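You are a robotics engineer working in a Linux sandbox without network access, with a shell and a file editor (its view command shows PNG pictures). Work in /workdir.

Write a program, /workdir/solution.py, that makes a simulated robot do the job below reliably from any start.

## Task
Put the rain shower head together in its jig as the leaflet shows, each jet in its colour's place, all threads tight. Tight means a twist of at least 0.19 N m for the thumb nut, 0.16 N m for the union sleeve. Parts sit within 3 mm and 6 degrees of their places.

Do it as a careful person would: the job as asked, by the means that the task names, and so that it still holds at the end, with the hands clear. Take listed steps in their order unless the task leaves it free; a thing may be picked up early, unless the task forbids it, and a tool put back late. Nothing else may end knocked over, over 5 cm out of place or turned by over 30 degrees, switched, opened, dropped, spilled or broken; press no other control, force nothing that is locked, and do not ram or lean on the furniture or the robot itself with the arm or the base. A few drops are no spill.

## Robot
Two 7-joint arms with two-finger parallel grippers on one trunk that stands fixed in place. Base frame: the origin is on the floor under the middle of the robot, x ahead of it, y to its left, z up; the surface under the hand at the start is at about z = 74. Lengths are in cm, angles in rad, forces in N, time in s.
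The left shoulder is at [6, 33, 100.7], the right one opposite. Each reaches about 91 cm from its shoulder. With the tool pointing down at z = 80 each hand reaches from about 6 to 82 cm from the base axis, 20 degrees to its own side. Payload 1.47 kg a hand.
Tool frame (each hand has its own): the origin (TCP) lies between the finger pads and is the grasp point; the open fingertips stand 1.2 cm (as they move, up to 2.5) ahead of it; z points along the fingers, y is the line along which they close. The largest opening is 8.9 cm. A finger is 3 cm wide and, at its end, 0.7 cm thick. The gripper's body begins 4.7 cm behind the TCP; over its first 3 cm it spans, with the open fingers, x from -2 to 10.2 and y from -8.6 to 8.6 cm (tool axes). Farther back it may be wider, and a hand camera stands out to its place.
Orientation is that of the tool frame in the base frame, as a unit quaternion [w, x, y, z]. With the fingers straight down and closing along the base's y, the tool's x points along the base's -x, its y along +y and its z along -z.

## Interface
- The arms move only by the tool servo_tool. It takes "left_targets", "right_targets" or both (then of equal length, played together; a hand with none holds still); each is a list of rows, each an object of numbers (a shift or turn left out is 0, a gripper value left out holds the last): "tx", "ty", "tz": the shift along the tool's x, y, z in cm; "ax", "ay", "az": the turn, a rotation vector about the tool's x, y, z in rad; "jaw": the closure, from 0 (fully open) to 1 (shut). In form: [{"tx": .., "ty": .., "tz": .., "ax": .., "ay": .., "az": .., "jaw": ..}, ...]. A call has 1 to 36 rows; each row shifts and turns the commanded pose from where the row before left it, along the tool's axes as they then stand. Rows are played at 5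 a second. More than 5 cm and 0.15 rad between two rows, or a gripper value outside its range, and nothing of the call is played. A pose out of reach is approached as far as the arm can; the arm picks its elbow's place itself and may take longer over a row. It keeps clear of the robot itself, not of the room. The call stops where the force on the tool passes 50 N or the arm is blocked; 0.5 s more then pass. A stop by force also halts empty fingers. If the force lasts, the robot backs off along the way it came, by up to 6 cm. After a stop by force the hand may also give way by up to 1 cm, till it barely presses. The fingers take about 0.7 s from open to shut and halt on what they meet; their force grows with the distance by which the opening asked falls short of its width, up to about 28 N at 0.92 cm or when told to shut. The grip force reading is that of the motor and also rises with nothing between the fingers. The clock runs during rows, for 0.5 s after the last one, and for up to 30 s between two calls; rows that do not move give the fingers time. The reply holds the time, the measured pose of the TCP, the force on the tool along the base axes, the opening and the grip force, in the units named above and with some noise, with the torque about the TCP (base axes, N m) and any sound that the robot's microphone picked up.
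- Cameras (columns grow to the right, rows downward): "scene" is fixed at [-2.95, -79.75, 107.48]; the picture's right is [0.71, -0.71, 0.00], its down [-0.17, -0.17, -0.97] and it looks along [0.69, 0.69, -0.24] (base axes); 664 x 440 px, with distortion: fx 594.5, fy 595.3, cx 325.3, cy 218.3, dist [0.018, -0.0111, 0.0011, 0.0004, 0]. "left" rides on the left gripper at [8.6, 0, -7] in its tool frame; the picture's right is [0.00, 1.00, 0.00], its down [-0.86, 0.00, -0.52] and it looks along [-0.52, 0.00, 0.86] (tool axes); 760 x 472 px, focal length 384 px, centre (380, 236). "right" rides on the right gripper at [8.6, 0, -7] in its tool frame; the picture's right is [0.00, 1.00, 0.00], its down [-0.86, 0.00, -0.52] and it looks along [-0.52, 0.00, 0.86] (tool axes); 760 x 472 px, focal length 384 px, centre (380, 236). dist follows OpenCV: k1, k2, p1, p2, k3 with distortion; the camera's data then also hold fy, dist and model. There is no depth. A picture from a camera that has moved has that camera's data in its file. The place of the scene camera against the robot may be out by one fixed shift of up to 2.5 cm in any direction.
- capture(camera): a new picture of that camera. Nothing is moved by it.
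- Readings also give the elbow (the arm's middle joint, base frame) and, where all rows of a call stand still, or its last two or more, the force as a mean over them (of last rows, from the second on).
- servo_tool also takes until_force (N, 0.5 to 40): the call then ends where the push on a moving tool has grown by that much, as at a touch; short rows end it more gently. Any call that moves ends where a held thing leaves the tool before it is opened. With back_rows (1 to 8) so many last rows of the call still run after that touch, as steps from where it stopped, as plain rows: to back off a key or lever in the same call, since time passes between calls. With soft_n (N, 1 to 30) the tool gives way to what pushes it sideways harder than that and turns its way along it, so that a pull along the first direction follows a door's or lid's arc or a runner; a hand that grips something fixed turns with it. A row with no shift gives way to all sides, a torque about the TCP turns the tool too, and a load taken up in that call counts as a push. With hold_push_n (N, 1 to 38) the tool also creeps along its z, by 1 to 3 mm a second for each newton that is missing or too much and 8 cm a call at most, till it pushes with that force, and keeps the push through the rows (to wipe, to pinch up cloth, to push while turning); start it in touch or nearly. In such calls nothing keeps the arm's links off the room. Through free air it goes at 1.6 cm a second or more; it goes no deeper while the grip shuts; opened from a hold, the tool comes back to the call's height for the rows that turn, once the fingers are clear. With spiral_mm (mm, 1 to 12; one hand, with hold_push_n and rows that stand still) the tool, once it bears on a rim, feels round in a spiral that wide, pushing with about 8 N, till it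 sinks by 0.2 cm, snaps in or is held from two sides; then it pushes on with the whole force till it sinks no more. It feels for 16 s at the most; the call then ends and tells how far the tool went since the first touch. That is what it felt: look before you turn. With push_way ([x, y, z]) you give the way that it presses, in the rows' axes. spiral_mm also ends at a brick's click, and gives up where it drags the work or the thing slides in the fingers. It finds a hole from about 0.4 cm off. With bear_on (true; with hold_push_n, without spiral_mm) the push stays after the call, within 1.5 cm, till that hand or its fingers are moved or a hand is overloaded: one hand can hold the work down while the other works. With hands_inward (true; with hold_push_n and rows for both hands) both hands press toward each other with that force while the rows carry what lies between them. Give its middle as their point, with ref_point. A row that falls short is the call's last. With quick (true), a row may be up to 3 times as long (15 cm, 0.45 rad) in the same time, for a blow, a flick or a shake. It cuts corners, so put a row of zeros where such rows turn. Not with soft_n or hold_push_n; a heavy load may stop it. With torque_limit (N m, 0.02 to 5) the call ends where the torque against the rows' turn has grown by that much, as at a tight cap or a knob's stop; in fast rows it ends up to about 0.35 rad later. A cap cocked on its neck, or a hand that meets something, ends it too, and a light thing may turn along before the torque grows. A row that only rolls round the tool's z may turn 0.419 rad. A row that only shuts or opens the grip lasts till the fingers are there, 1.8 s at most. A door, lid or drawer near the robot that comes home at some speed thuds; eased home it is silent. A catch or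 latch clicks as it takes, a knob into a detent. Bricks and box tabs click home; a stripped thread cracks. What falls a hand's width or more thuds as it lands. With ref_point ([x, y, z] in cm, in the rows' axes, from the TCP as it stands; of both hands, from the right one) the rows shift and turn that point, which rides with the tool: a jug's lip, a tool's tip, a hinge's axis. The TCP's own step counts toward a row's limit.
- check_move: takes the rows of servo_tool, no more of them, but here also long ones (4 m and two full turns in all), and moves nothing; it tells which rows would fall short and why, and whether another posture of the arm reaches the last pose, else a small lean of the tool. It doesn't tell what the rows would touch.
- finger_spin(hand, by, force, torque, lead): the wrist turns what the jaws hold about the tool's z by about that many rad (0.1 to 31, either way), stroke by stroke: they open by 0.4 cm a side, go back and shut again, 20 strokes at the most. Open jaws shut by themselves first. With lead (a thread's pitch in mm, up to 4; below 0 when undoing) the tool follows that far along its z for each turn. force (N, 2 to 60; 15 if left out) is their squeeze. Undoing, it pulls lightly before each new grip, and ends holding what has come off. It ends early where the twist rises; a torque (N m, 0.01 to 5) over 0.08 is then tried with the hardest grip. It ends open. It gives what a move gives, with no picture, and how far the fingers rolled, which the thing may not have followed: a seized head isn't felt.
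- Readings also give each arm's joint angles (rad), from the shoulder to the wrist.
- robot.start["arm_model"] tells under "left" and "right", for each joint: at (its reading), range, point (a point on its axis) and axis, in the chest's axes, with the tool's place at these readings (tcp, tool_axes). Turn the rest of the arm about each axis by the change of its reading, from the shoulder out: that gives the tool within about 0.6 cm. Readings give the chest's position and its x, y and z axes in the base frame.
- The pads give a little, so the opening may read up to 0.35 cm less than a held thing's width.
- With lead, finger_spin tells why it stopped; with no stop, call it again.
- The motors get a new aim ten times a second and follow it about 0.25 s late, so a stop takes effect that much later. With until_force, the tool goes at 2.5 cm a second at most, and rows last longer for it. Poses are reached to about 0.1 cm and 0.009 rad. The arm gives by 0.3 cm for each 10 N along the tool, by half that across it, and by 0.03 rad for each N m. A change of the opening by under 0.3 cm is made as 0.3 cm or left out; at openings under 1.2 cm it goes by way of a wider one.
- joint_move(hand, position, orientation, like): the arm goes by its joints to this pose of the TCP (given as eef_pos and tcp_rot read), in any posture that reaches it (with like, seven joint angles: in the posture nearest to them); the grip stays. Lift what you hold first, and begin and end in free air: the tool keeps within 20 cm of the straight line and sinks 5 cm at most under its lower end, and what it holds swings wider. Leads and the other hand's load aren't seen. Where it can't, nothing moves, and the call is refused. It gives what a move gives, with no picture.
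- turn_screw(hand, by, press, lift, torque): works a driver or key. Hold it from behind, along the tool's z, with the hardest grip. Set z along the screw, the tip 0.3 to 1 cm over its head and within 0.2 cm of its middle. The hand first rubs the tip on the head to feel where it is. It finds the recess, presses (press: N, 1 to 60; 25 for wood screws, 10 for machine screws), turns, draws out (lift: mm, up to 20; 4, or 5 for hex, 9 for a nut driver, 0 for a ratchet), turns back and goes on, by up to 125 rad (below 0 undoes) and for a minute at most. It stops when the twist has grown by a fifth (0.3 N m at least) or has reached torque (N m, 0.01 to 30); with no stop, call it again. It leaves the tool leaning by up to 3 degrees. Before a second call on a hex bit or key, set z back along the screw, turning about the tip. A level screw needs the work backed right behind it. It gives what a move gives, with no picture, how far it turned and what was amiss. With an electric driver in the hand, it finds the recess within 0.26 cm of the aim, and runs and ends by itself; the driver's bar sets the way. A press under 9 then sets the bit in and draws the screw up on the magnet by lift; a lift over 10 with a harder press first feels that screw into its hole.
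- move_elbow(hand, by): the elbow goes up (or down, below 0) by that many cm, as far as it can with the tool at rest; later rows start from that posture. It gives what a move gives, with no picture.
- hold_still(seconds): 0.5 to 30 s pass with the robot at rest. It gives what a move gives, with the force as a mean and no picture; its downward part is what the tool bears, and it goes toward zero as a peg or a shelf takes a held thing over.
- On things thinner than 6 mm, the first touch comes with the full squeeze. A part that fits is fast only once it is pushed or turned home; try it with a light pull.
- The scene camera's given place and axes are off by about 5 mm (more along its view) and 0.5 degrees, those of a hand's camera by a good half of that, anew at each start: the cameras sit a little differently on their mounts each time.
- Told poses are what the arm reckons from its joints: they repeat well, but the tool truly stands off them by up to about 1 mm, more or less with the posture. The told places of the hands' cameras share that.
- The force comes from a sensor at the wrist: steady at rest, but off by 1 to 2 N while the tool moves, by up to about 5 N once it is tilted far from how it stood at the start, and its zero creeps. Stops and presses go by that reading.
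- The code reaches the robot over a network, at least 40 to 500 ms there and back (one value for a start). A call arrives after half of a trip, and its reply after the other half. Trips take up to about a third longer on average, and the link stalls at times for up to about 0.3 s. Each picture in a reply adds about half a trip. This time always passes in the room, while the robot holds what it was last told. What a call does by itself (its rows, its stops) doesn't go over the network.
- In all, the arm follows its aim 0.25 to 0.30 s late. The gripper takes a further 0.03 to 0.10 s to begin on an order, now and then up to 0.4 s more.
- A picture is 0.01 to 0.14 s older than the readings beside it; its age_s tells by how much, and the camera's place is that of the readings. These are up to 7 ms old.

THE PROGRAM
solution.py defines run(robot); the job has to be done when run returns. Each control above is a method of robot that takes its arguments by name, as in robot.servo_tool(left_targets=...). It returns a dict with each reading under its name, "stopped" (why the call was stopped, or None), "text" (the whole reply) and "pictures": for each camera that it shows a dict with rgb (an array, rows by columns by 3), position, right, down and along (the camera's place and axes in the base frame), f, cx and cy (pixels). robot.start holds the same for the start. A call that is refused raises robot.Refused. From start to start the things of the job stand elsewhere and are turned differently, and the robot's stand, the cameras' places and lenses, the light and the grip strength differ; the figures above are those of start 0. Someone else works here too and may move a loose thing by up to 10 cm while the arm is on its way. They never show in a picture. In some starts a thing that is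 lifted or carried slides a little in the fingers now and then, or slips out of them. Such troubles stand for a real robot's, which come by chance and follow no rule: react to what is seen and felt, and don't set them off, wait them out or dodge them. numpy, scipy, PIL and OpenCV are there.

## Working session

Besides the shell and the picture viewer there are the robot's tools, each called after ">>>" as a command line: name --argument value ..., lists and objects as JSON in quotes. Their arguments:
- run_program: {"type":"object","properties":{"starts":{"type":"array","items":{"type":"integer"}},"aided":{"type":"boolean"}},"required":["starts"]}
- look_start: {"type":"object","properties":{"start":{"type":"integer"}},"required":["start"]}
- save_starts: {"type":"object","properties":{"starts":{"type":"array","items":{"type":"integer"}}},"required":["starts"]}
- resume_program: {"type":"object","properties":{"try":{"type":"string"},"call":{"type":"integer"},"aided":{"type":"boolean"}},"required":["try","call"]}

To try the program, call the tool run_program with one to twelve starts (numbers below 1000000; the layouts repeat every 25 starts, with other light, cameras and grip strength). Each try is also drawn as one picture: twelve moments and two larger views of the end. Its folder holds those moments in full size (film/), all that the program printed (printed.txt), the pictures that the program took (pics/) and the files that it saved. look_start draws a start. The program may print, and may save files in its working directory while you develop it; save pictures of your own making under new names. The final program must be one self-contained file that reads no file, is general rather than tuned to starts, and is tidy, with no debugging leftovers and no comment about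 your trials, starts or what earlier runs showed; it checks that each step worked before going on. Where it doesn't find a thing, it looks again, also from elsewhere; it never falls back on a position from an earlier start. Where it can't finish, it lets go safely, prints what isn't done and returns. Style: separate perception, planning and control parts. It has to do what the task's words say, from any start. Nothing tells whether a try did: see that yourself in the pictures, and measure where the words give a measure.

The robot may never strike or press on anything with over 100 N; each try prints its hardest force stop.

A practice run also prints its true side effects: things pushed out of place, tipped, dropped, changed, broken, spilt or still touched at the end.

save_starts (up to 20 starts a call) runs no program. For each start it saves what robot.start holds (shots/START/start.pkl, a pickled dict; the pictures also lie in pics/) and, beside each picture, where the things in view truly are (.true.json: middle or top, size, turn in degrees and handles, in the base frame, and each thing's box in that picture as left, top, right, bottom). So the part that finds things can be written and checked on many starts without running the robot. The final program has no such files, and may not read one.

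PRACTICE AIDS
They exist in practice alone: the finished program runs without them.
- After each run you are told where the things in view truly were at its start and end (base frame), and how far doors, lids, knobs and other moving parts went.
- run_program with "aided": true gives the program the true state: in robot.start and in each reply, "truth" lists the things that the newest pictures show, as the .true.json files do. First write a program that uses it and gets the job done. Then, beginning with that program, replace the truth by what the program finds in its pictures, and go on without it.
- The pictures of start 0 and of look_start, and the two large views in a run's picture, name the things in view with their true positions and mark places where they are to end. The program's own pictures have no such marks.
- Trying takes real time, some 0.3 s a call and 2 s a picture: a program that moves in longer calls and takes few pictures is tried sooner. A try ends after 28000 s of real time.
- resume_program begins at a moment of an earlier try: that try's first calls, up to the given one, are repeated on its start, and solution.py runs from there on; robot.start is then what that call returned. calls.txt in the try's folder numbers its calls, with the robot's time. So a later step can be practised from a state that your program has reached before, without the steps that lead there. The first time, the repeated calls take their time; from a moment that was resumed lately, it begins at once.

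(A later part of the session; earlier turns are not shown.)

```bash
mkdir -p /workdir/dev; cd /workdir; cat > dev/base.py <<'EOF'
import numpy as np, cv2, pickle, time
from scipy.spatial.transform import Rotation as Rot
DOWN = np.array([[-1.0,0,0],[0,1,0],[0,0,-1]])
def rz(a): return Rot.from_rotvec([0,0,a]).as_matrix()
def ry(a): return Rot.from_rotvec([0,a,0]).as_matrix()
def rx(a): return Rot.from_rotvec([a,0,0]).as_matrix()
def qmat(q): return Rot.from_quat([q[1],q[2],q[3],q[0]]).as_matrix()
class Arm:
    def __init__(s, robot, side):
        s.robot, s.side = robot, side
        s.take(robot.start)
    def take(s, r):
        s.r=r
        s.p=np.array(r[s.side+'_eef_pos']); s.R=qmat(r[s.side+'_tcp_rot'])
        return r
    def rows(s,p,R,step=4.5,turn=0.14,jaw=None):
        p=np.array(p,float)
        rv=Rot.from_matrix(s.R.T@R).as_rotvec()
        n=int(max(1,np.ceil(np.linalg.norm(p-s.p)/step),np.ceil(np.linalg.norm(rv)/turn)))
        out=[]
        for i in range(n):
            Ri=s.R@Rot.from_rotvec(rv*i/n).as_matrix()
            t=Ri.T@(p-s.p)/n
            row=dict(zip(['tx','ty','tz','ax','ay','az'],map(float,[*t,*(rv/n)])))
            if jaw is not None: row['jaw']=jaw
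            out.append(row)
        return out
    def go(s,p,R=None,step=4.5,jaw=None,**kw):
        if R is None: R=s.R
        rows=s.rows(p,R,step,jaw=jaw)
        for i in range(0,len(rows),36):
            r=s.take(s.robot.servo_tool(**{s.side+'_targets':rows[i:i+36]},**kw))
            if r['stopped']: print('STOP',r['stopped']); break
        print('go',s.side,np.round(p,2),'err',np.round(s.p-p,2),np.round(Rot.from_matrix(s.R.T@R).as_rotvec(),3),'t',r['t'],list(r['pictures']), r[s.side+'_joint angles'])
        return r
EOF
cat dev/base.py > solution.py; cat >> solution.py <<'EOF'
CAM=np.array([8.6,0,-7]); ALONG=np.array([-0.517,0,0.856])
def aim(a,target,dist,R):
    p=np.array(target)-R@(CAM+ALONG*dist)
    a.go(p,R)
    r=a.robot.capture(camera=a.side)
    return r
def run(robot):
    print(robot.start.get('truth'))
    print([m for m in dir(robot) if not m.startswith('_')])
    L,Rr=Arm(robot,'left'),Arm(robot,'right')
    L.go([40,35,103])
    for y in (-8,-17,0):
        r=aim(Rr,[88,y,84],26,ry(-0.55)@DOWN)
    print(r['text']); print(r.keys()); print(r.get('truth'))
    print(Rr.r['text'])
    Rr.go([65,-2,100],DOWN); robot.capture(camera='right')
    Rr.go([70,-2,86],DOWN); r=robot.capture(camera='right'); print(r.get('truth'))
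    Rr.go([70,-40,86],DOWN); r=robot.capture(camera='right')
    Rr.go([80,-32,86],DOWN); r=robot.capture(camera='right')
    Rr.go([52,-40,82],DOWN); r=robot.capture(camera='right')
    Rr.go([57,-54,80],DOWN); r=robot.capture(camera='right')
    Rr.go([54,-54,79],ry(-0.8)@DOWN); r=robot.capture(camera='right')
    Rr.go([44,-40,79],ry(-0.8)@DOWN); r=robot.capture(camera='right')
    Rr.go([44,-40,90],DOWN)
    L.go([50,20,81],DOWN); r=robot.capture(camera='left')
    L.go([43,20,79],ry(-0.8)@DOWN); r=robot.capture(camera='left')
    robot.capture(camera='scene')
EOF
python3 -c "
import pickle,json,glob
for s in list(range(30))+[53,78]:
    th={}
    for c in ['left','right','scene']:
        for t in json.load(open(f'shots/{s}/pics/000_{c}.true.json'))['things']:
            th[(t['name'],tuple(t['centre']))]=t
    print(s,len(th),[(t['name'],t['centre'],t['tilt']) for t in th.values() if t['tilt']>1 or t['name'] in ('ball joint',)], 'x',min(k[1][0] for k in th),max(k[1][0] for k in th),'y',min(k[1][1] for k in th),max(k[1][1] for k in th))
"
```

```text
0 16 [('ball joint', [79.3, -22.9, 76.3], 0)] x 45.3 79.3 y -54.3 42.0
1 16 [('ball joint', [53.4, -37.9, 76.3], 0)] x 44.8 78.2 y -56.8 30.8
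2 16 [('ball joint', [61.6, -9.0, 76.3], 0)] x 49.5 85.6 y -26.7 56.4
3 16 [('ball joint', [66.3, -50.3, 75.0], 96)] x 40.9 69.4 y -50.3 44.6
4 16 [('ball joint', [44.3, -49.7, 76.3], 0)] x 39.4 75.9 y -57.8 46.1
5 16 [('ball joint', [71.3, -56.9, 76.3], 0)] x 45.6 88.1 y -56.9 32.4
6 16 [('ball joint', [83.7, -7.3, 76.3], 0)] x 53.5 85.0 y -30.1 51.9
7 16 [('ball joint', [55.9, -5.2, 76.3], 0)] x 38.2 65.4 y -39.0 40.8
8 16 [('ball joint', [44.2, -42.6, 76.3], 0)] x 43.5 78.1 y -42.6 38.1
9 16 [('ball joint', [48.6, -32.7, 76.3], 0)] x 38.7 75.7 y -50.9 46.7
10 16 [('ball joint', [47.4, -18.6, 76.3], 0)] x 47.4 89.1 y -40.7 42.5
11 16 [('ball joint', [42.3, -27.0, 76.3], 0)] x 42.3 80.7 y -39.2 40.3
12 16 [('ball joint', [79.4, -25.2, 76.3], 0)] x 42.9 79.4 y -39.5 43.8
13 16 [('ball joint', [50.7, -36.1, 76.3], 0)] x 50.7 80.1 y -36.1 54.4
14 16 [('ball joint', [63.5, -45.8, 76.3], 0)] x 43.9 82.9 y -57.0 41.2
15 16 [('ball joint', [42.0, -34.6, 76.3], 0)] x 42.0 74.9 y -37.1 35.5
16 16 [('ball joint', [59.8, -31.3, 76.3], 0)] x 50.7 82.4 y -62.5 40.0
17 16 [('ball joint', [60.0, -49.1, 76.3], 0)] x 49.5 85.8 y -49.1 41.8
18 16 [('ball joint', [72.1, -39.5, 76.3], 0)] x 50.8 86.2 y -39.5 49.5
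19 16 [('ball joint', [78.8, -38.6, 76.3], 0)] x 41.0 79.7 y -38.6 53.3
20 16 [('ball joint', [67.1, -45.2, 76.3], 0)] x 36.1 80.9 y -49.9 35.6
21 16 [('ball joint', [44.1, -45.4, 76.3], 0)] x 42.0 78.3 y -61.3 41.9
22 16 [('ball joint', [52.7, -37.4, 76.3], 0)] x 45.7 78.9 y -44.0 43.4
23 16 [('ball joint', [51.7, -43.1, 76.3], 0)] x 33.2 71.6 y -52.6 45.0
24 16 [('ball joint', [57.4, -30.7, 76.3], 0)] x 49.8 75.0 y -30.7 53.6
25 16 [('ball joint', [79.3, -22.9, 76.3], 0)] x 45.3 79.3 y -54.3 42.0
26 16 [('ball joint', [53.4, -37.9, 76.3], 0)] x 44.8 78.2 y -56.8 30.8
27 16 [('ball joint', [61.6, -9.0, 76.3], 0)] x 49.5 85.6 y -26.7 56.5
28 16 [('ball joint', [66.3, -50.3, 75.0], 96)] x 40.9 69.4 y -50.3 44.6
29 16 [('ball joint', [44.3, -49.7, 76.3], 0)] x 39.4 75.9 y -57.8 46.1
53 16 [('ball joint', [66.3, -50.3, 75.0], 96)] x 40.9 69.4 y -50.3 44.6
78 16 [('ball joint', [66.3, -50.3, 75.0], 96)] x 40.9 69.4 y -50.3 44.6
```

>>> run_program --starts '[0]' --aided true

```text
start 0: the program ran to its end; ended at 43 s after 29 calls; force stops 0; side effects: none; picture: runs/003_start0/film.png
truly, at the start (base frame, cm): rain jet middle [47.2, 32.6, 75.0], turned -116.0 degrees; mist jet middle [47.0, 2.6, 75.0], turned 56.0 degrees; rain jet middle [52.9, -0.2, 75.0], turned -140.0 degrees; mist jet middle [52.8, 6.8, 75.0], turned 92.0 degrees; massage jet middle [46.2, 20.0, 75.0], turned 33.0 degrees; mist jet middle [52.0, 18.3, 75.0], turned -176.0 degrees; rain jet middle [56.9, 29.4, 75.0], turned -160.0 degrees; mist jet middle [60.8, 42.0, 75.0], turned -113.0 degrees; rain jet middle [53.3, 23.7, 75.0], turned 150.0 degrees; seal frame middle [67.2, -24.9, 74.8], turned -94.0 degrees; back cover middle [69.6, 21.3, 75.9], turned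 93.0 degrees; flow limiter middle [49.1, -43.5, 74.8], turned -130.0 degrees; ball joint middle [79.3, -22.9, 76.3], turned -105.0 degrees; inlet filter middle [57.2, -54.3, 75.0], turned -144.0 degrees; thumb nut middle [45.3, -36.3, 74.8], turned -9.0 degrees; thumb nut middle [48.5, -30.9, 74.8], turned -112.0 degrees
truly, at the end (base frame, cm): rain jet middle [47.2, 32.6, 75.0], turned -116.0 degrees; mist jet middle [47.0, 2.6, 75.0], turned 56.0 degrees; rain jet middle [52.9, -0.2, 75.0], turned -140.0 degrees; mist jet middle [52.8, 6.8, 75.0], turned 92.0 degrees; massage jet middle [46.2, 20.0, 75.0], turned 33.0 degrees; mist jet middle [52.0, 18.3, 75.0], turned -176.0 degrees; rain jet middle [56.9, 29.4, 75.0], turned -160.0 degrees; mist jet middle [60.8, 42.0, 75.0], turned -113.0 degrees; rain jet middle [53.3, 23.7, 75.0], turned 150.0 degrees; seal frame middle [67.2, -24.9, 74.8], turned -94.0 degrees; back cover middle [69.6, 21.3, 75.9], turned 93.0 degrees; flow limiter middle [49.1, -43.5, 74.8], turned -130.0 degrees; ball joint middle [79.3, -22.9, 76.3], turned -105.0 degrees; inlet filter middle [57.2, -54.3, 75.0], turned -144.0 degrees; thumb nut middle [45.3, -36.3, 74.8], turned -9.0 degrees; thumb nut middle [48.5, -30.9, 74.8], turned -112.0 degrees
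 'rain jet', 'centre': [56.9, 29.4, 75.0], 'size': [2.9, 2.9, 2.0], 'yaw': -160.0, 'tilt': 0, 'foot_top_z': [74.0, 76.0]}, {'name': 'mist jet', 'centre': [60.8, 42.0, 75.0], 'size': [2.9, 2.9, 2.0], 'yaw': -113.0, 'tilt': 0, 'foot_top_z': [74.0, 76.0]}, {'name': 'rain jet', 'centre': [53.3, 23.7, 75.0], 'size': [2.9, 2.9, 2.0], 'yaw': 150.0, 'tilt': 0, 'foot_top_z': [74.0, 76.0]}, {'name': 'seal frame', 'centre': [67.2, -24.9, 74.8], 'size': [14.9, 14.9, 1.6], 'yaw': -94.0, 'tilt': 0, 'foot_top_z': [74.0, 75.6]}, {'name': 'back cover', 'centre': [69.6, 21.3, 75.9], 'size': [16.0, 16.0, 3.8], 'yaw': 93.0, 'tilt': 0, 'foot_top_z': [74.0, 77.8]}, {'name': 'flow limiter', 'centre': [49.1, -43.5, 74.8], 'size': [2.5, 2.5, 1.6], 'yaw': -130.0, 'tilt': 0, 'foot_top_z': [74.0, 75.6]}, {'name': 'ball joint', 'centre': [79.3, -22.9, 76.3], 'size': [2.1, 2.1, 4.7], 'yaw': -105.0, 'tilt': 0, 'foot_top_z': [74.0, 78.7]}, {'name': 'inlet filter', 'centre': [57.2, -54.3, 75.0], 'size': [1.9, 1.9, 2.0], 'yaw': -144.0, 'tilt': 0, 'foot_top_z': [74.0, 76.0]}, {'name': 'thumb nut', 'centre': [45.3, -36.3, 74.8], 'size': [2.5, 2.5, 1.5], 'yaw': -9.0, 'tilt': 0, 'foot_top_z': [74.0, 75.5]}, {'name': 'thumb nut', 'centre': [48.5, -30.9, 74.8], 'size': [2.5, 2.5, 1.5], 'yaw': -112.0, 'tilt': 0, 'foot_top_z': [74.0, 75.5]}]
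go right [ 70 -40  86] err [ 0.06  0.25 -0.21] [-0.004 -0.004  0.002] t 19.3 [] [-0.431, 0.761, 0.478, 1.342, -0.363, 1.127, -3.053]
go right [ 80 -32  86] err [-2.3  -1.83 -0.02] [ 0.006  0.002 -0.004] t 21.6 [] [-0.084, 1.292, 0.45, 0.328, -0.426, 1.55, -3.081]
go right [ 52 -40  82] err [ 0.08 -0.21  0.05] [-0.002 -0.004  0.   ] t 25.5 [] [-0.976, 0.318, 0.834, 2.225, -0.356, 0.735, -3.039]
go right [ 57 -54  80] err [-0.04  0.01 -0.06] [0.006 0.004 0.004] t 28.5 [] [-1.199, 0.742, 0.937, 1.855, -0.735, 0.934, -3.065]
go right [ 54 -54  79] err [-0.07  0.03  0.01] [-0.004 -0.005 -0.   ] t 31.3 [] [-0.712, 0.541, -0.017, 2.41, -0.881, -0.67, -2.93]
go right [ 44 -40  79] err [-0.03 -0.02 -0.1 ] [-0.006  0.003  0.002] t 33.5 [] [0.126, 0.466, -0.529, 2.943, -0.466, -1.086, -2.993]
go right [ 44 -40  90] err [ 0.   -0.04  0.01] [0.006 0.004 0.006] t 36.4 [] [1.087, -0.546, -1.196, 2.416, -0.593, 1.028, -2.866]
go left [50 20 81] err [-0.02 -0.01  0.02] [ 0.002 -0.004  0.002] t 38.7 [] [0.679, 0.232, -0.391, 2.272, 0.141, 0.663, -2.955]
go left [43 20 79] err [0.01 0.01 0.  ] [-0.003  0.006 -0.007] t 42.3 [] [1.857, 1.094, -1.356, 2.927, -0.501, -0.86, -1.641]
```

```bash
cd /workdir/runs/003_start0; ls . pics; cat calls.txt; cut -c1-400 printed.txt
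```

```text
.:
calls.txt
film
film.png
pics
printed.txt
solution.py

pics:
000_left.json
000_left.png
000_right.json
000_right.png
000_scene.json
000_scene.png
003_right.json
003_right.png
006_right.json
006_right.png
008_right.json
008_right.png
011_right.json
011_right.png
013_right.json
013_right.png
016_right.json
016_right.png
018_right.json
018_right.png
021_right.json
021_right.png
023_right.json
023_right.png
026_right.json
026_right.png
028_right.json
028_right.png
032_left.json
032_left.png
035_left.json
035_left.png
036_scene.json
036_scene.png
1 1.7 s servo_tool
2 4.4 s servo_tool
3 4.8 s capture
4 6.4 s servo_tool
5 6.7 s capture
6 9.3 s servo_tool
7 9.7 s capture
8 12.3 s servo_tool
9 12.6 s capture
10 15.3 s servo_tool
11 15.6 s capture
12 19.3 s servo_tool
13 19.6 s capture
14 21.6 s servo_tool
15 22.0 s capture
16 25.5 s servo_tool
17 25.8 s capture
18 28.5 s servo_tool
19 28.8 s capture
20 31.3 s servo_tool
21 31.7 s capture
22 33.5 s servo_tool
23 33.9 s capture
24 36.4 s servo_tool
25 38.7 s servo_tool
26 39.0 s capture
27 42.3 s servo_tool
28 42.7 s capture
29 43.2 s capture
[{'name': 'rain jet', 'centre': [47.2, 32.6, 75.0], 'size': [2.9, 2.9, 2.0], 'yaw': -116.0, 'tilt': 0, 'foot_top_z': [74.0, 76.0]}, {'name': 'mist jet', 'centre': [47.0, 2.6, 75.0], 'size': [2.9, 2.9, 2.0], 'yaw': 56.0, 'tilt': 0, 'foot_top_z': [74.0, 76.0]}, {'name': 'rain jet', 'centre': [52.9, -0.2, 75.0], 'size': [2.9, 2.9, 2.0], 'yaw': -140.0, 'tilt': 0, 'foot_top_z': [74.0, 76.0]}, {'name': 
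['Refused', 'start']
go left [ 40  35 103] err [ 0.04  0.03 -0.05] [-0.002 -0.     0.   ] t 1.7 [] [0.52, -0.536, -0.464, 2.3, -0.236, 1.335, -2.971]
go right [75.9  -8.   94.48] err [ 0.   -0.03 -0.02] [0.    0.001 0.   ] t 4.4 [] [0.826, 0.726, -0.606, 1.414, 0.286, 0.593, -2.889]
go right [ 75.9  -17.    94.48] err [-0.01 -0.09 -0.06] [-0.001  0.001 -0.002] t 6.4 [] [0.539, 0.56, -0.356, 1.595, 0.08, 0.48, -2.915]
go right [75.9   0.   94.48] err [-0.02 -0.04  0.06] [-0.001  0.001 -0.002] t 9.3 [] [0.738, 0.815, -0.393, 1.173, 0.021, 0.705, -2.621]
taken
dict_keys(['stopped', 'text', 'taken', 'truth', 'pictures'])
[{'name': 'rain jet', 'centre': [47.2, 32.6, 75.0], 'size': [2.9, 2.9, 2.0], 'yaw': -116.0, 'tilt': 0, 'foot_top_z': [74.0, 76.0]}, {'name': 'mist jet', 'centre': [47.0, 2.6, 75.0], 'size': [2.9, 2.9, 2.0], 'yaw': 56.0, 'tilt': 0, 'foot_top_z': [74.0, 76.0]}, {'name': 'rain jet', 'centre': [52.9, -0.2, 75.0], 'size': [2.9, 2.9, 2.0], 'yaw': -140.0, 'tilt': 0, 'foot_top_z': [74.0, 76.0]}, {'name': 
t: 9.3
left_eef_pos: [40.02, 34.99, 102.99]
left_tcp_rot: [0.0, -0.001, 1.0, 0.0]
left_ft_force: [0.0, 0.0, -0.3]
left_torque: [0.01, 0.0, 0.0]
left_gripper_width: 8.89
left_gripper_force: 0.1
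left_joint angles: [0.52, -0.536, -0.463, 2.3, -0.236, 1.337, -2.971]
left_elbow: [-2.29, 40.48, 128.3]
right_eef_pos: [75.88, -0.04, 94.54]
right_tcp_rot: [0.272, 0.001, 0.962, 0.0]
right_ft_force: [-0.5, -0.1, 0.3]
right_torque: [0.01, -0.05, 0.02]
right_gripper_width: 8.89
right_gripper_force: 0.0
right_joint angles: [0.738, 0.815, -0.393, 1.173, 0.021, 0.705, -2.621]
right_elbow: [25.6, -17.89, 117.29]
right joints allow a turn about the tool's z of: [6.109, -0.698]
chest position: [0.01, 0.0, 100.71]
chest axes: [[1.0, 0.0, 0.0], [0.0, 1.0, 0.0], [0.0, 0.0, 1.0]]
go right [ 65  -2 100] err [-0.02  0.07 -0.04] [0.002 0.    0.   ] t 12.3 [] [0.581, 0.81, -0.223, 0.778, 0.162, 1.566, -2.717]
go right [70 -2 86] err [ 0.03 -0.02  0.2 ] [-0.004 -0.002  0.002] t 15.3 [] [0.51, 1.112, -0.176, 0.634, 0.157, 1.407, -2.737]
[{'name': 'rain jet', 'centre': [47.2, 32.6, 75.0], 'size': [2.9, 2.9, 2.0], 'yaw': -116.0, 'tilt': 0, 'foot_top_z': [74.0, 76.0]}, {'name': 'mist jet', 'centre': [47.0, 2.6, 75.0], 'size': [2.9, 2.9, 2.0], 'yaw': 56.0, 'tilt': 0, 'foot_top_z': [74.0, 76.0]}, {'name': 'rain jet', 'centre': [52.9, -0.2, 75.0], 'size': [2.9, 2.9, 2.0], 'yaw': -140.0, 'tilt': 0, 'foot_top_z': [74.0, 76.0]}, {'name': 
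go right [ 70 -40  86] err [ 0.06  0.25 -0.21] [-0.004 -0.004  0.002] t 19.3 [] [-0.431, 0.761, 0.478, 1.342, -0.363, 1.127, -3.053]
go right [ 80 -32  86] err [-2.3  -1.83 -0.02] [ 0.006  0.002 -0.004] t 21.6 [] [-0.084, 1.292, 0.45, 0.328, -0.426, 1.55, -3.081]
go right [ 52 -40  82] err [ 0.08 -0.21  0.05] [-0.002 -0.004  0.   ] t 25.5 [] [-0.976, 0.318, 0.834, 2.225, -0.356, 0.735, -3.039]
go right [ 57 -54  80] err [-0.04  0.01 -0.06] [0.006 0.004 0.004] t 28.5 [] [-1.199, 0.742, 0.937, 1.855, -0.735, 0.934, -3.065]
go right [ 54 -54  79] err [-0.07  0.03  0.01] [-0.004 -0.005 -0.   ] t 31.3 [] [-0.712, 0.541, -0.017, 2.41, -0.881, -0.67, -2.93]
go right [ 44 -40  79] err [-0.03 -0.02 -0.1 ] [-0.006  0.003  0.002] t 33.5 [] [0.126, 0.466, -0.529, 2.943, -0.466, -1.086, -2.993]
go right [ 44 -40  90] err [ 0.   -0.04  0.01] [0.006 0.004 0.006] t 36.4 [] [1.087, -0.546, -1.196, 2.416, -0.593, 1.028, -2.866]
go left [50 20 81] err [-0.02 -0.01  0.02] [ 0.002 -0.004  0.002] t 38.7 [] [0.679, 0.232, -0.391, 2.272, 0.141, 0.663, -2.955]
go left [43 20 79] err [0.01 0.01 0.  ] [-0.003  0.006 -0.007] t 42.3 [] [1.857, 1.094, -1.356, 2.927, -0.501, -0.86, -1.641]
```

```bash
cd /workdir; cat > dev/mont.py <<'EOF'
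import sys,cv2,numpy as np
def mont(files,out,cols=2,scale=1.0,rot=True,crop=None):
    ims=[]
    for f in files:
        im=cv2.imread(f) if isinstance(f,str) else f
        if crop: im=im[crop[1]:crop[3],crop[0]:crop[2]]
        if rot and not (isinstance(f,str) and ('scene' in f or 'film' in f)): im=im[::-1,::-1]
        im=cv2.resize(im,None,fx=scale,fy=scale,interpolation=cv2.INTER_CUBIC if scale>1 else cv2.INTER_AREA).copy()
        if isinstance(f,str): cv2.putText(im,f.split('/')[-1],(3,14),0,0.5,(0,255,255),1)
        ims.append(im)
    h=max(i.shape[0] for i in ims);w=max(i.shape[1] for i in ims)
    rows=(len(ims)+cols-1)//cols
    M=np.zeros((rows*h,cols*w,3),np.uint8)
    for k,i in enumerate(ims): M[k//cols*h:k//cols*h+i.shape[0],k%cols*w:k%cols*w+i.shape[1]]=i
    cv2.imwrite(out,M)
if __name__=='__main__':
    mont(sys.argv[4:],sys.argv[1],int(sys.argv[2]),float(sys.argv[3]))
EOF
P=runs/003_start0/pics; python3 dev/mont.py pics/a.png 1 2 $P/003_right.png; python3 dev/mont.py pics/b.png 2 1.2 $P/0{13,16,18,21,23,26}_right.png;  python3 dev/mont.py pics/c.png 2 1.2 $P/028_right.png $P/03{2,5}_left.png $P/011_right.png
```

```text
(no output)
```

View /workdir/pics/a.png

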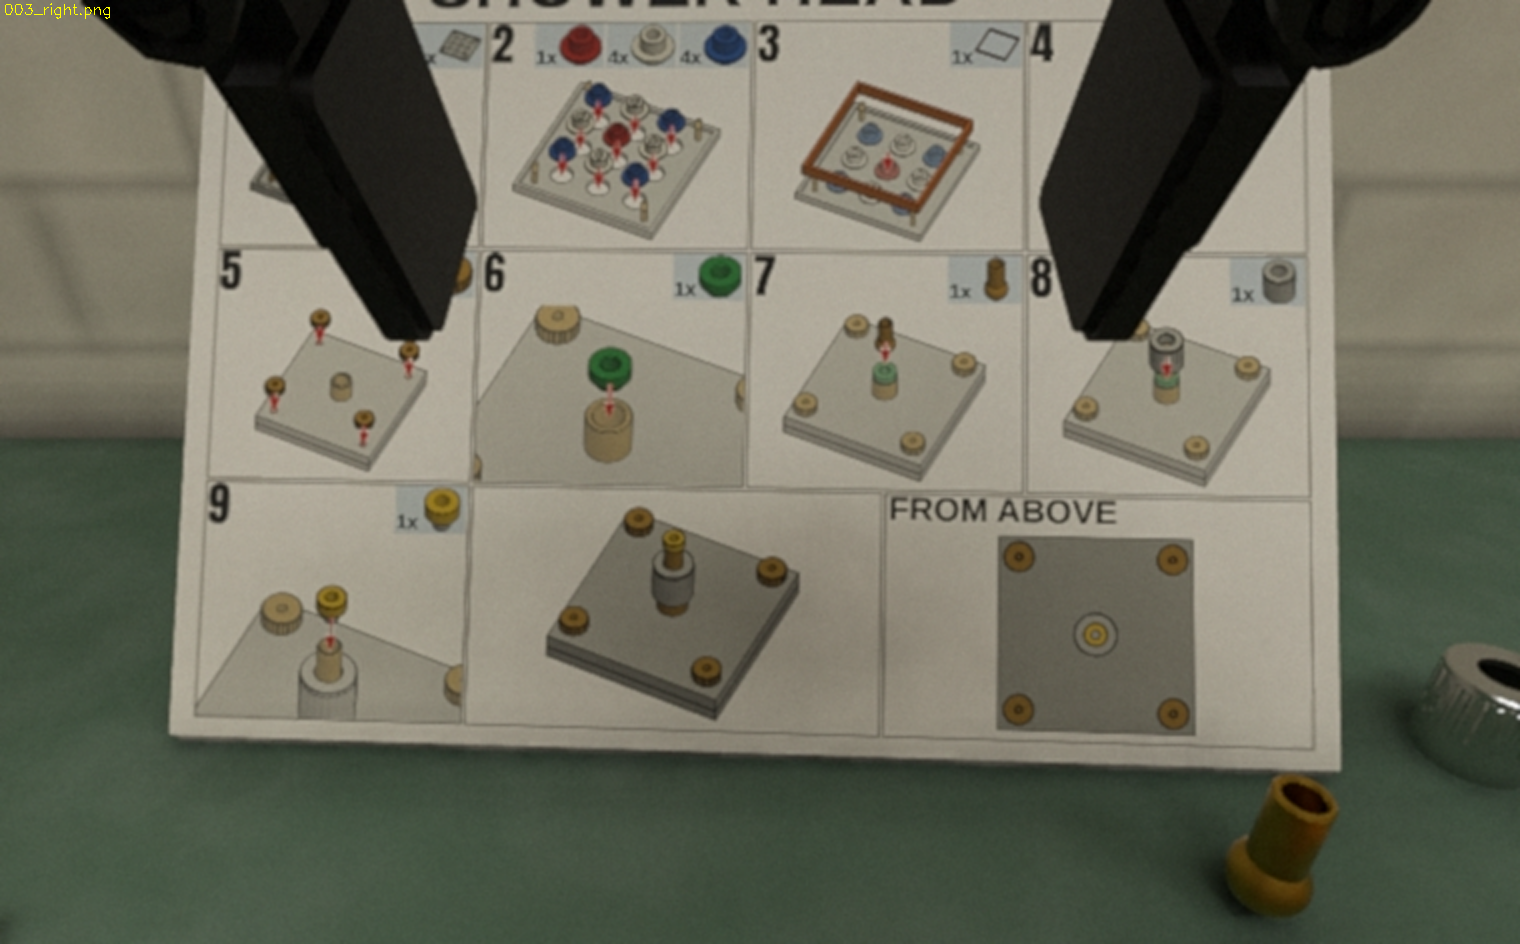

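View /workdir/pics/b.png

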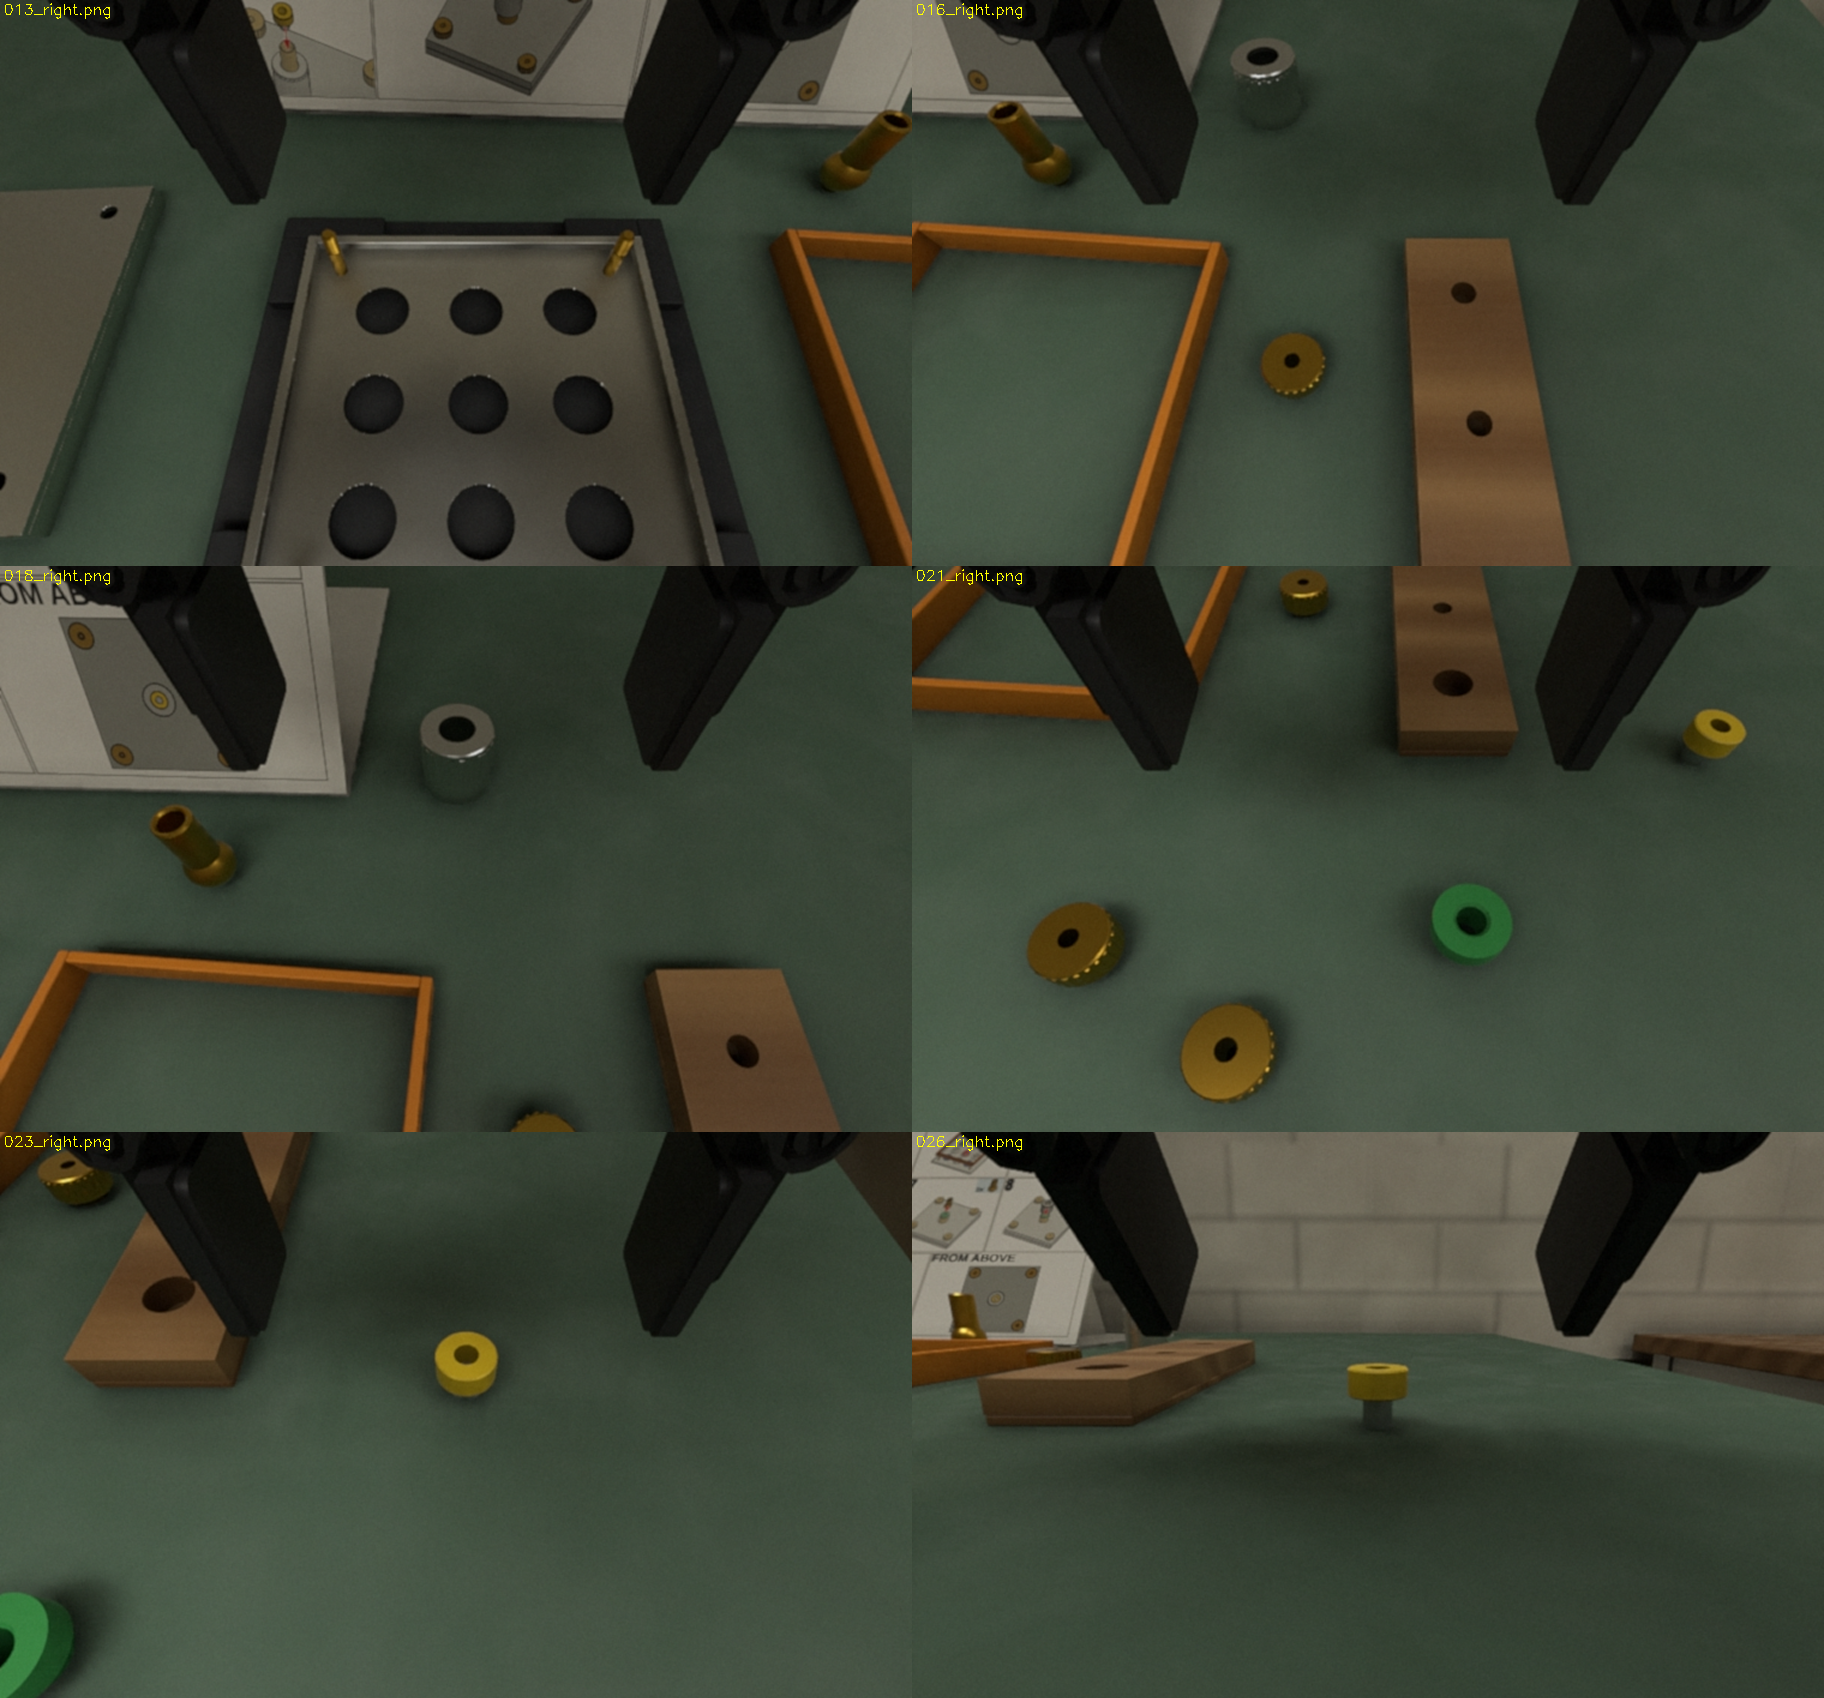

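View /workdir/pics/c.png

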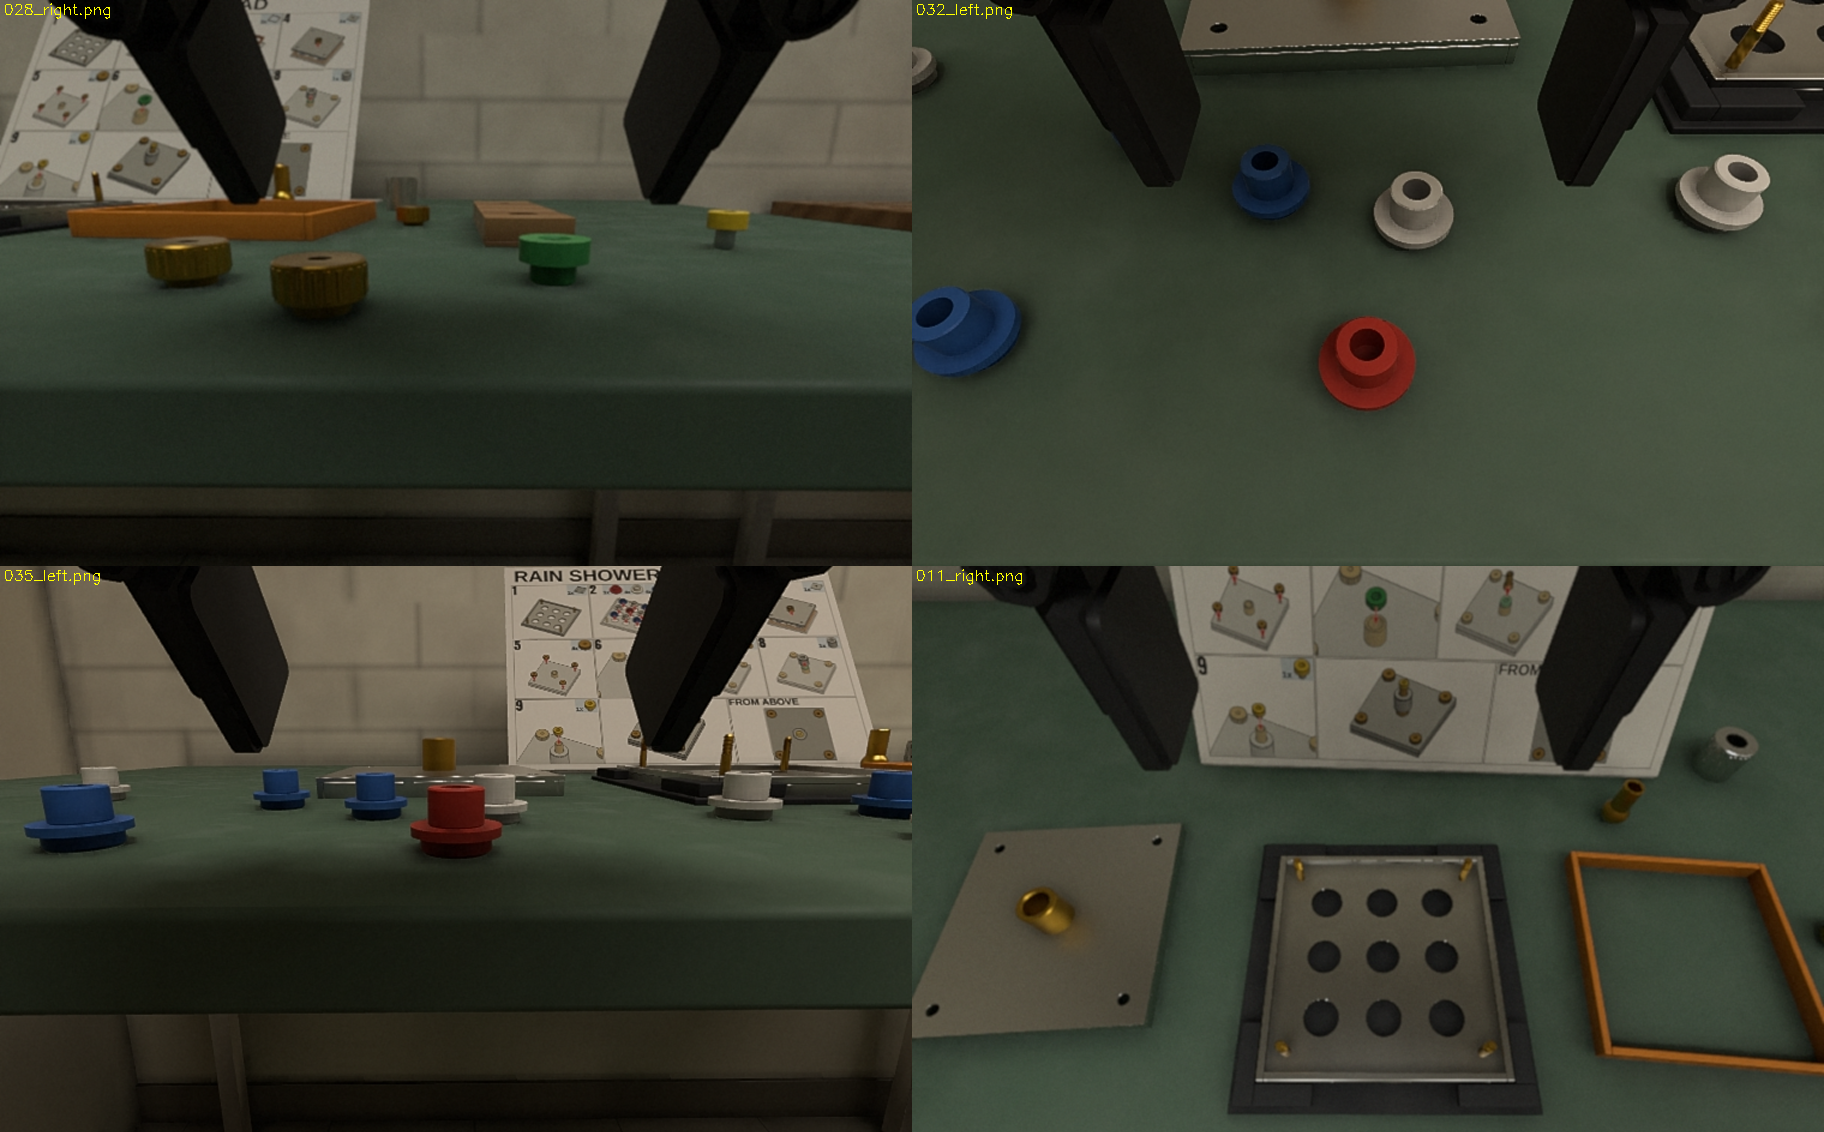

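```bash
cd /workdir; cat > dev/top.py <<'EOF'
import pickle,json,numpy as np,cv2
def proj(pic,P):
    d=P-pic['position']; z=d@pic['along']; x=d@pic['right']/z; y=d@pic['down']/z
    if 'dist' in pic:
        k1,k2,p1,p2,k3=pic['dist']; r2=x*x+y*y; k=1+k1*r2+k2*r2*r2
        x,y=x*k+2*p1*x*y+p2*(r2+2*x*x),y*k+p1*(r2+2*y*y)+2*p2*x*y
    return np.stack([pic['f']*x+pic['cx'],pic.get('fy',pic['f'])*y+pic['cy']],-1)
def top(pic,z,x0=30,x1=100,y0=-70,y1=65,s=4):
    X,Y=np.meshgrid(np.arange(x1,x0,-1/s),np.arange(y1,y0,-1/s),indexing='ij')
    uv=proj(pic,np.stack([X,Y,0*X+z],-1)).astype(np.float32)-0.5
    return cv2.remap(pic['rgb'],uv[...,0],uv[...,1],cv2.INTER_CUBIC)[...,::-1]
def load(f):
    p=json.load(open(f.replace('.png','.json'))); p={k:(np.array(v) if isinstance(v,list) else v) for k,v in p.items()}; p['rgb']=cv2.imread(f)[...,::-1].copy(); return p
if __name__=='__main__':
    ims=[]
    for s in range(30):
        d=pickle.load(open(f'shots/{s}/start.pkl','rb'))
        th=json.load(open(f'shots/{s}/pics/000_left.true.json'))['things']
        print(s,d['chest position'],d['chest axes'][0],d['arm_model']['left']['point'][0],d['left_eef_pos'],d['right_eef_pos'],d['left_tcp_rot'],th[0]['foot_top_z'],d['pictures']['left']['f'],d['pictures']['left']['rgb'].shape, d['pictures']['scene']['position'],d['right_joint angles'][6],d['left_joint angles'][6])
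        if s<25:
            a=top(d['pictures']['left'],75,s=3.4);b=top(d['pictures']['right'],75,s=3.4)
            im=np.maximum(a,b).copy(); cv2.putText(im,str(s),(5,20),0,0.7,(0,255,255),2)
            for y in (33,-33): cv2.circle(im,(int((65-y)*3.4),int((100-6)*3.4)),int(71*3.4),(0,0,255))
            ims.append(im)
    import mont
    mont.mont(ims,'pics/a.png',4,1,False)
EOF
python3 dev/top.py
```

```text
0 [0.01, 0.0, 100.71] [1.0, 0.0004, 0.0] [6.0, 33.0, 0.0] [42.32, 18.67, 102.89] [43.5, -15.72, 99.7] [0.0, -0.001, 1.0, 0.0] [74.0, 76.0] 383.7 (472, 760, 3) [ -2.95 -79.75 107.48] -2.459 -2.691
1 [0.0, -0.01, 100.68] [1.0, 0.0004, 0.0] [6.0, 33.0, 0.0] [44.42, 12.97, 105.59] [39.03, -24.86, 106.34] [0.0, 0.0, 1.0, 0.0] [74.0, 76.0] 383.7 (472, 760, 3) [  1.34 -83.5  115.78] -2.428 -2.588
2 [0.02, 0.0, 100.7] [1.0, 0.0, 0.0] [6.0, 33.0, 0.0] [43.56, 30.87, 102.13] [44.63, -11.91, 103.19] [0.0, 0.001, 1.0, 0.001] [74.0, 76.0] 383.7 (472, 760, 3) [ 22.71 -90.32 114.71] -2.616 -2.613
3 [0.01, 0.01, 100.7] [1.0, 0.0004, 0.0] [6.0, 33.0, 0.0] [43.92, 14.62, 106.46] [43.48, -27.15, 101.36] [0.001, 0.0, 1.0, 0.0] [74.0, 76.0] 383.7 (472, 760, 3) [ 22.85 -90.86 117.75] -2.37 -2.642
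4 [0.01, 0.01, 100.7] [1.0, 0.0004, 0.0] [6.0, 33.0, 0.0] [42.78, 17.61, 102.95] [43.45, -15.89, 103.23] [0.0, 0.0, 1.0, 0.0] [74.0, 76.0] 383.7 (472, 760, 3) [  3.81 -91.91 126.89] -2.456 -2.681
5 [0.02, -0.01, 100.7] [1.0, 0.0004, 0.0] [6.0, 33.0, 0.0] [44.36, 13.21, 102.29] [41.97, -19.44, 106.73] [0.0, 0.0, 1.0, 0.0] [74.0, 76.0] 383.7 (472, 760, 3) [ 22.27 -97.75 124.17] -2.428 -2.621
6 [-0.0, 0.01, 100.69] [1.0, 0.0, 0.0] [6.0, 33.0, 0.0] [39.27, 24.56, 104.7] [44.23, -13.57, 98.2] [-0.001, -0.002, 1.0, -0.001] [74.0, 76.0] 383.7 (472, 760, 3) [ 16.09 -75.58 112.16] -2.615 -2.754
7 [-0.01, -0.01, 100.7] [1.0, 0.0, 0.0] [6.0, 33.0, 0.0] [38.16, 26.22, 105.98] [38.66, -5.93, 107.85] [0.001, 0.0, 1.0, 0.001] [74.0, 76.0] 383.7 (472, 760, 3) [  -8.86 -106.52  112.92] -2.461 -2.346
8 [0.0, 0.0, 100.68] [1.0, 0.0004, 0.0] [6.0, 33.0, 0.0] [42.76, 17.8, 106.23] [44.17, -13.84, 101.25] [0.0, -0.001, 1.0, 0.0] [74.0, 76.0] 383.7 (472, 760, 3) [ 12.66 -86.1  108.38] -2.59 -2.683
9 [0.01, -0.01, 100.69] [1.0, 0.0004, 0.0] [6.0, 33.0, 0.0] [43.12, 16.73, 101.25] [44.31, -28.58, 100.55] [0.0, 0.0, 1.0, 0.0] [74.0, 76.0] 383.7 (472, 760, 3) [ 29.56 -92.42 113.01] -2.637 -2.672
10 [-0.0, 0.0, 100.7] [1.0, 0.0004, 0.0] [6.0, 33.0, 0.0] [37.23, 27.38, 108.77] [38.47, -7.44, 107.95] [-0.001, 0.0, 1.0, 0.001] [74.0, 76.0] 383.7 (472, 760, 3) [  4.97 -72.46 118.29] -2.468 -2.581
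11 [-0.0, 0.02, 100.68] [1.0, 0.0004, 0.0] [6.0, 33.0, 0.0] [44.53, 12.57, 106.13] [42.3, -18.79, 107.17] [0.0, 0.0, 1.0, 0.0] [74.0, 76.0] 383.7 (472, 760, 3) [ -2.18 -78.71 113.61] -2.431 -2.627
12 [0.02, 0.02, 100.71] [1.0, 0.0004, 0.0] [6.0, 33.0, 0.0] [41.52, 20.44, 107.81] [43.65, -15.42, 104.47] [0.0, 0.0, 1.0, 0.0] [74.0, 76.0] 383.7 (472, 760, 3) [ -5.48  74.35 112.01] -2.463 -2.714
13 [-0.01, 0.02, 100.7] [1.0, 0.0, 0.0] [6.0, 33.0, 0.0] [51.93, 20.31, 98.2] [36.9, -13.07, 108.22] [0.0, 0.0, 1.0, 0.0] [74.0, 76.0] 383.7 (472, 760, 3) [ 40.92 -80.71 129.85] -2.44 -2.871
14 [-0.0, 0.01, 100.7] [1.0, 0.0004, 0.0] [6.0, 33.0, 0.0] [42.58, 17.87, 106.72] [41.08, -21.41, 102.92] [-0.001, 0.001, 1.0, 0.0] [74.0, 76.0] 383.7 (472, 760, 3) [  22.68 -104.23  112.75] -2.416 -2.686
15 [-0.01, 0.0, 100.7] [1.0, 0.0004, 0.0] [6.0, 33.0, 0.0] [42.03, 19.44, 103.51] [42.83, -17.64, 104.03] [0.0, 0.0, 1.0, 0.001] [74.0, 76.0] 383.7 (472, 760, 3) [ -4.21 -87.94 115.16] -2.438 -2.698
16 [0.0, 0.0, 100.7] [1.0, 0.0004, 0.0] [6.0, 33.0, 0.0] [37.76, 10.31, 108.02] [42.12, -25.93, 101.33] [0.0, -0.001, 1.0, 0.0] [74.0, 76.0] 383.7 (472, 760, 3) [ 13.73 -97.82 117.26] -2.339 -2.487
17 [0.01, 0.0, 100.69] [1.0, 0.0004, 0.0] [6.0, 33.0, 0.0] [49.29, 11.61, 103.84] [38.33, -25.91, 108.83] [0.0, -0.001, 1.0, 0.0] [74.0, 76.0] 383.7 (472, 760, 3) [  5.62  67.78 128.25] -2.426 -2.681
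18 [0.01, 0.0, 100.69] [1.0, 0.0004, 0.0] [6.0, 33.0, 0.0] [41.05, 21.35, 108.8] [45.83, -6.52, 102.93] [0.001, 0.0, 1.0, 0.0] [74.0, 76.0] 383.7 (472, 760, 3) [  0.62 -73.75 109.45] -2.557 -2.538
19 [0.0, 0.0, 100.69] [1.0, 0.0004, 0.0] [6.0, 33.0, 0.0] [48.11, 30.16, 103.08] [37.13, -12.47, 108.61] [-0.001, -0.002, 1.0, -0.001] [74.0, 76.0] 383.7 (472, 760, 3) [  30.44 -117.87  145.43] -2.423 -2.751
20 [-0.02, -0.03, 100.71] [1.0, 0.0004, 0.0] [6.0, 33.0, 0.0] [44.54, 12.46, 99.84] [40.27, -22.78, 108.57] [0.0, 0.0, 1.0, 0.0] [74.0, 76.0] 383.7 (472, 760, 3) [  6.59 -89.75 116.51] -2.429 -2.628
21 [0.01, -0.01, 100.7] [1.0, 0.0004, 0.0] [6.0, 33.0, 0.0] [44.03, 14.3, 98.45] [45.42, -21.61, 98.05] [0.0, 0.0, 1.0, 0.0] [74.0, 76.0] 383.7 (472, 760, 3) [  0.51 -94.87 112.23] -2.302 -2.651
22 [0.02, -0.0, 100.7] [1.0, 0.0004, 0.0] [6.0, 33.0, 0.0] [38.17, 8.69, 107.69] [46.11, -32.92, 98.0] [0.0, 0.0, 1.0, 0.0] [74.0, 76.0] 383.7 (472, 760, 3) [ 15.65 -82.67 131.04] -2.655 -2.45
23 [0.01, -0.02, 100.68] [1.0, 0.0004, 0.0] [6.0, 33.0, 0.0] [43.82, 14.89, 103.05] [41.23, -21.04, 102.1] [0.0, 0.0, 1.0, 0.0] [74.0, 76.0] 383.7 (472, 760, 3) [ 7.0000e-02 -9.1030e+01  1.1396e+02] -2.414 -2.653
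24 [0.01, 0.01, 100.7] [1.0, 0.0, 0.0] [6.0, 33.0, 0.0] [44.64, 25.17, 102.08] [45.25, -9.7, 103.24] [0.0, 0.0, 1.0, 0.0] [74.0, 76.0] 383.7 (472, 760, 3) [ 19.13 -78.63 122.3 ] -2.606 -2.834
25 [0.0, 0.0, 100.71] [1.0, 0.0004, 0.0] [6.0, 33.0, 0.0] [38.3, 26.02, 105.58] [43.73, -15.05, 99.89] [0.0, 0.0, 1.0, 0.0] [74.0, 76.0] 383.7 (472, 760, 3) [ 34.16 -94.88 117.66] -2.468 -2.773
26 [0.0, 0.01, 100.72] [1.0, 0.0004, 0.0] [6.0, 33.0, 0.0] [44.34, 13.34, 98.49] [47.15, -32.64, 98.45] [0.0, -0.001, 1.0, 0.0] [74.0, 76.0] 383.7 (472, 760, 3) [  33.24 -100.56  110.12] -2.684 -2.639
27 [0.0, -0.01, 100.72] [1.0, 0.0004, 0.0] [6.0, 33.0, 0.0] [36.81, 28.04, 108.79] [43.88, -14.73, 103.45] [0.0, -0.001, 1.0, 0.001] [74.0, 76.0] 383.7 (472, 760, 3) [ -11.68 -105.49  137.94] -2.47 -2.532
28 [0.02, -0.01, 100.71] [1.0, 0.0004, 0.0] [6.0, 33.0, 0.0] [37.73, 10.42, 108.37] [40.78, -21.92, 107.56] [0.001, 0.001, 1.0, -0.001] [74.0, 76.0] 383.7 (472, 760, 3) [ 41.86 -94.77 119.63] -2.431 -2.491
29 [0.0, 0.03, 100.7] [1.0, 0.0, 0.0] [6.0, 33.0, 0.0] [46.99, 25.42, 99.86] [44.54, -12.45, 105.25] [0.001, 0.0, 1.0, 0.0] [74.0, 76.0] 383.7 (472, 760, 3) [  26.05 -104.57  114.01] -2.621 -2.532
```

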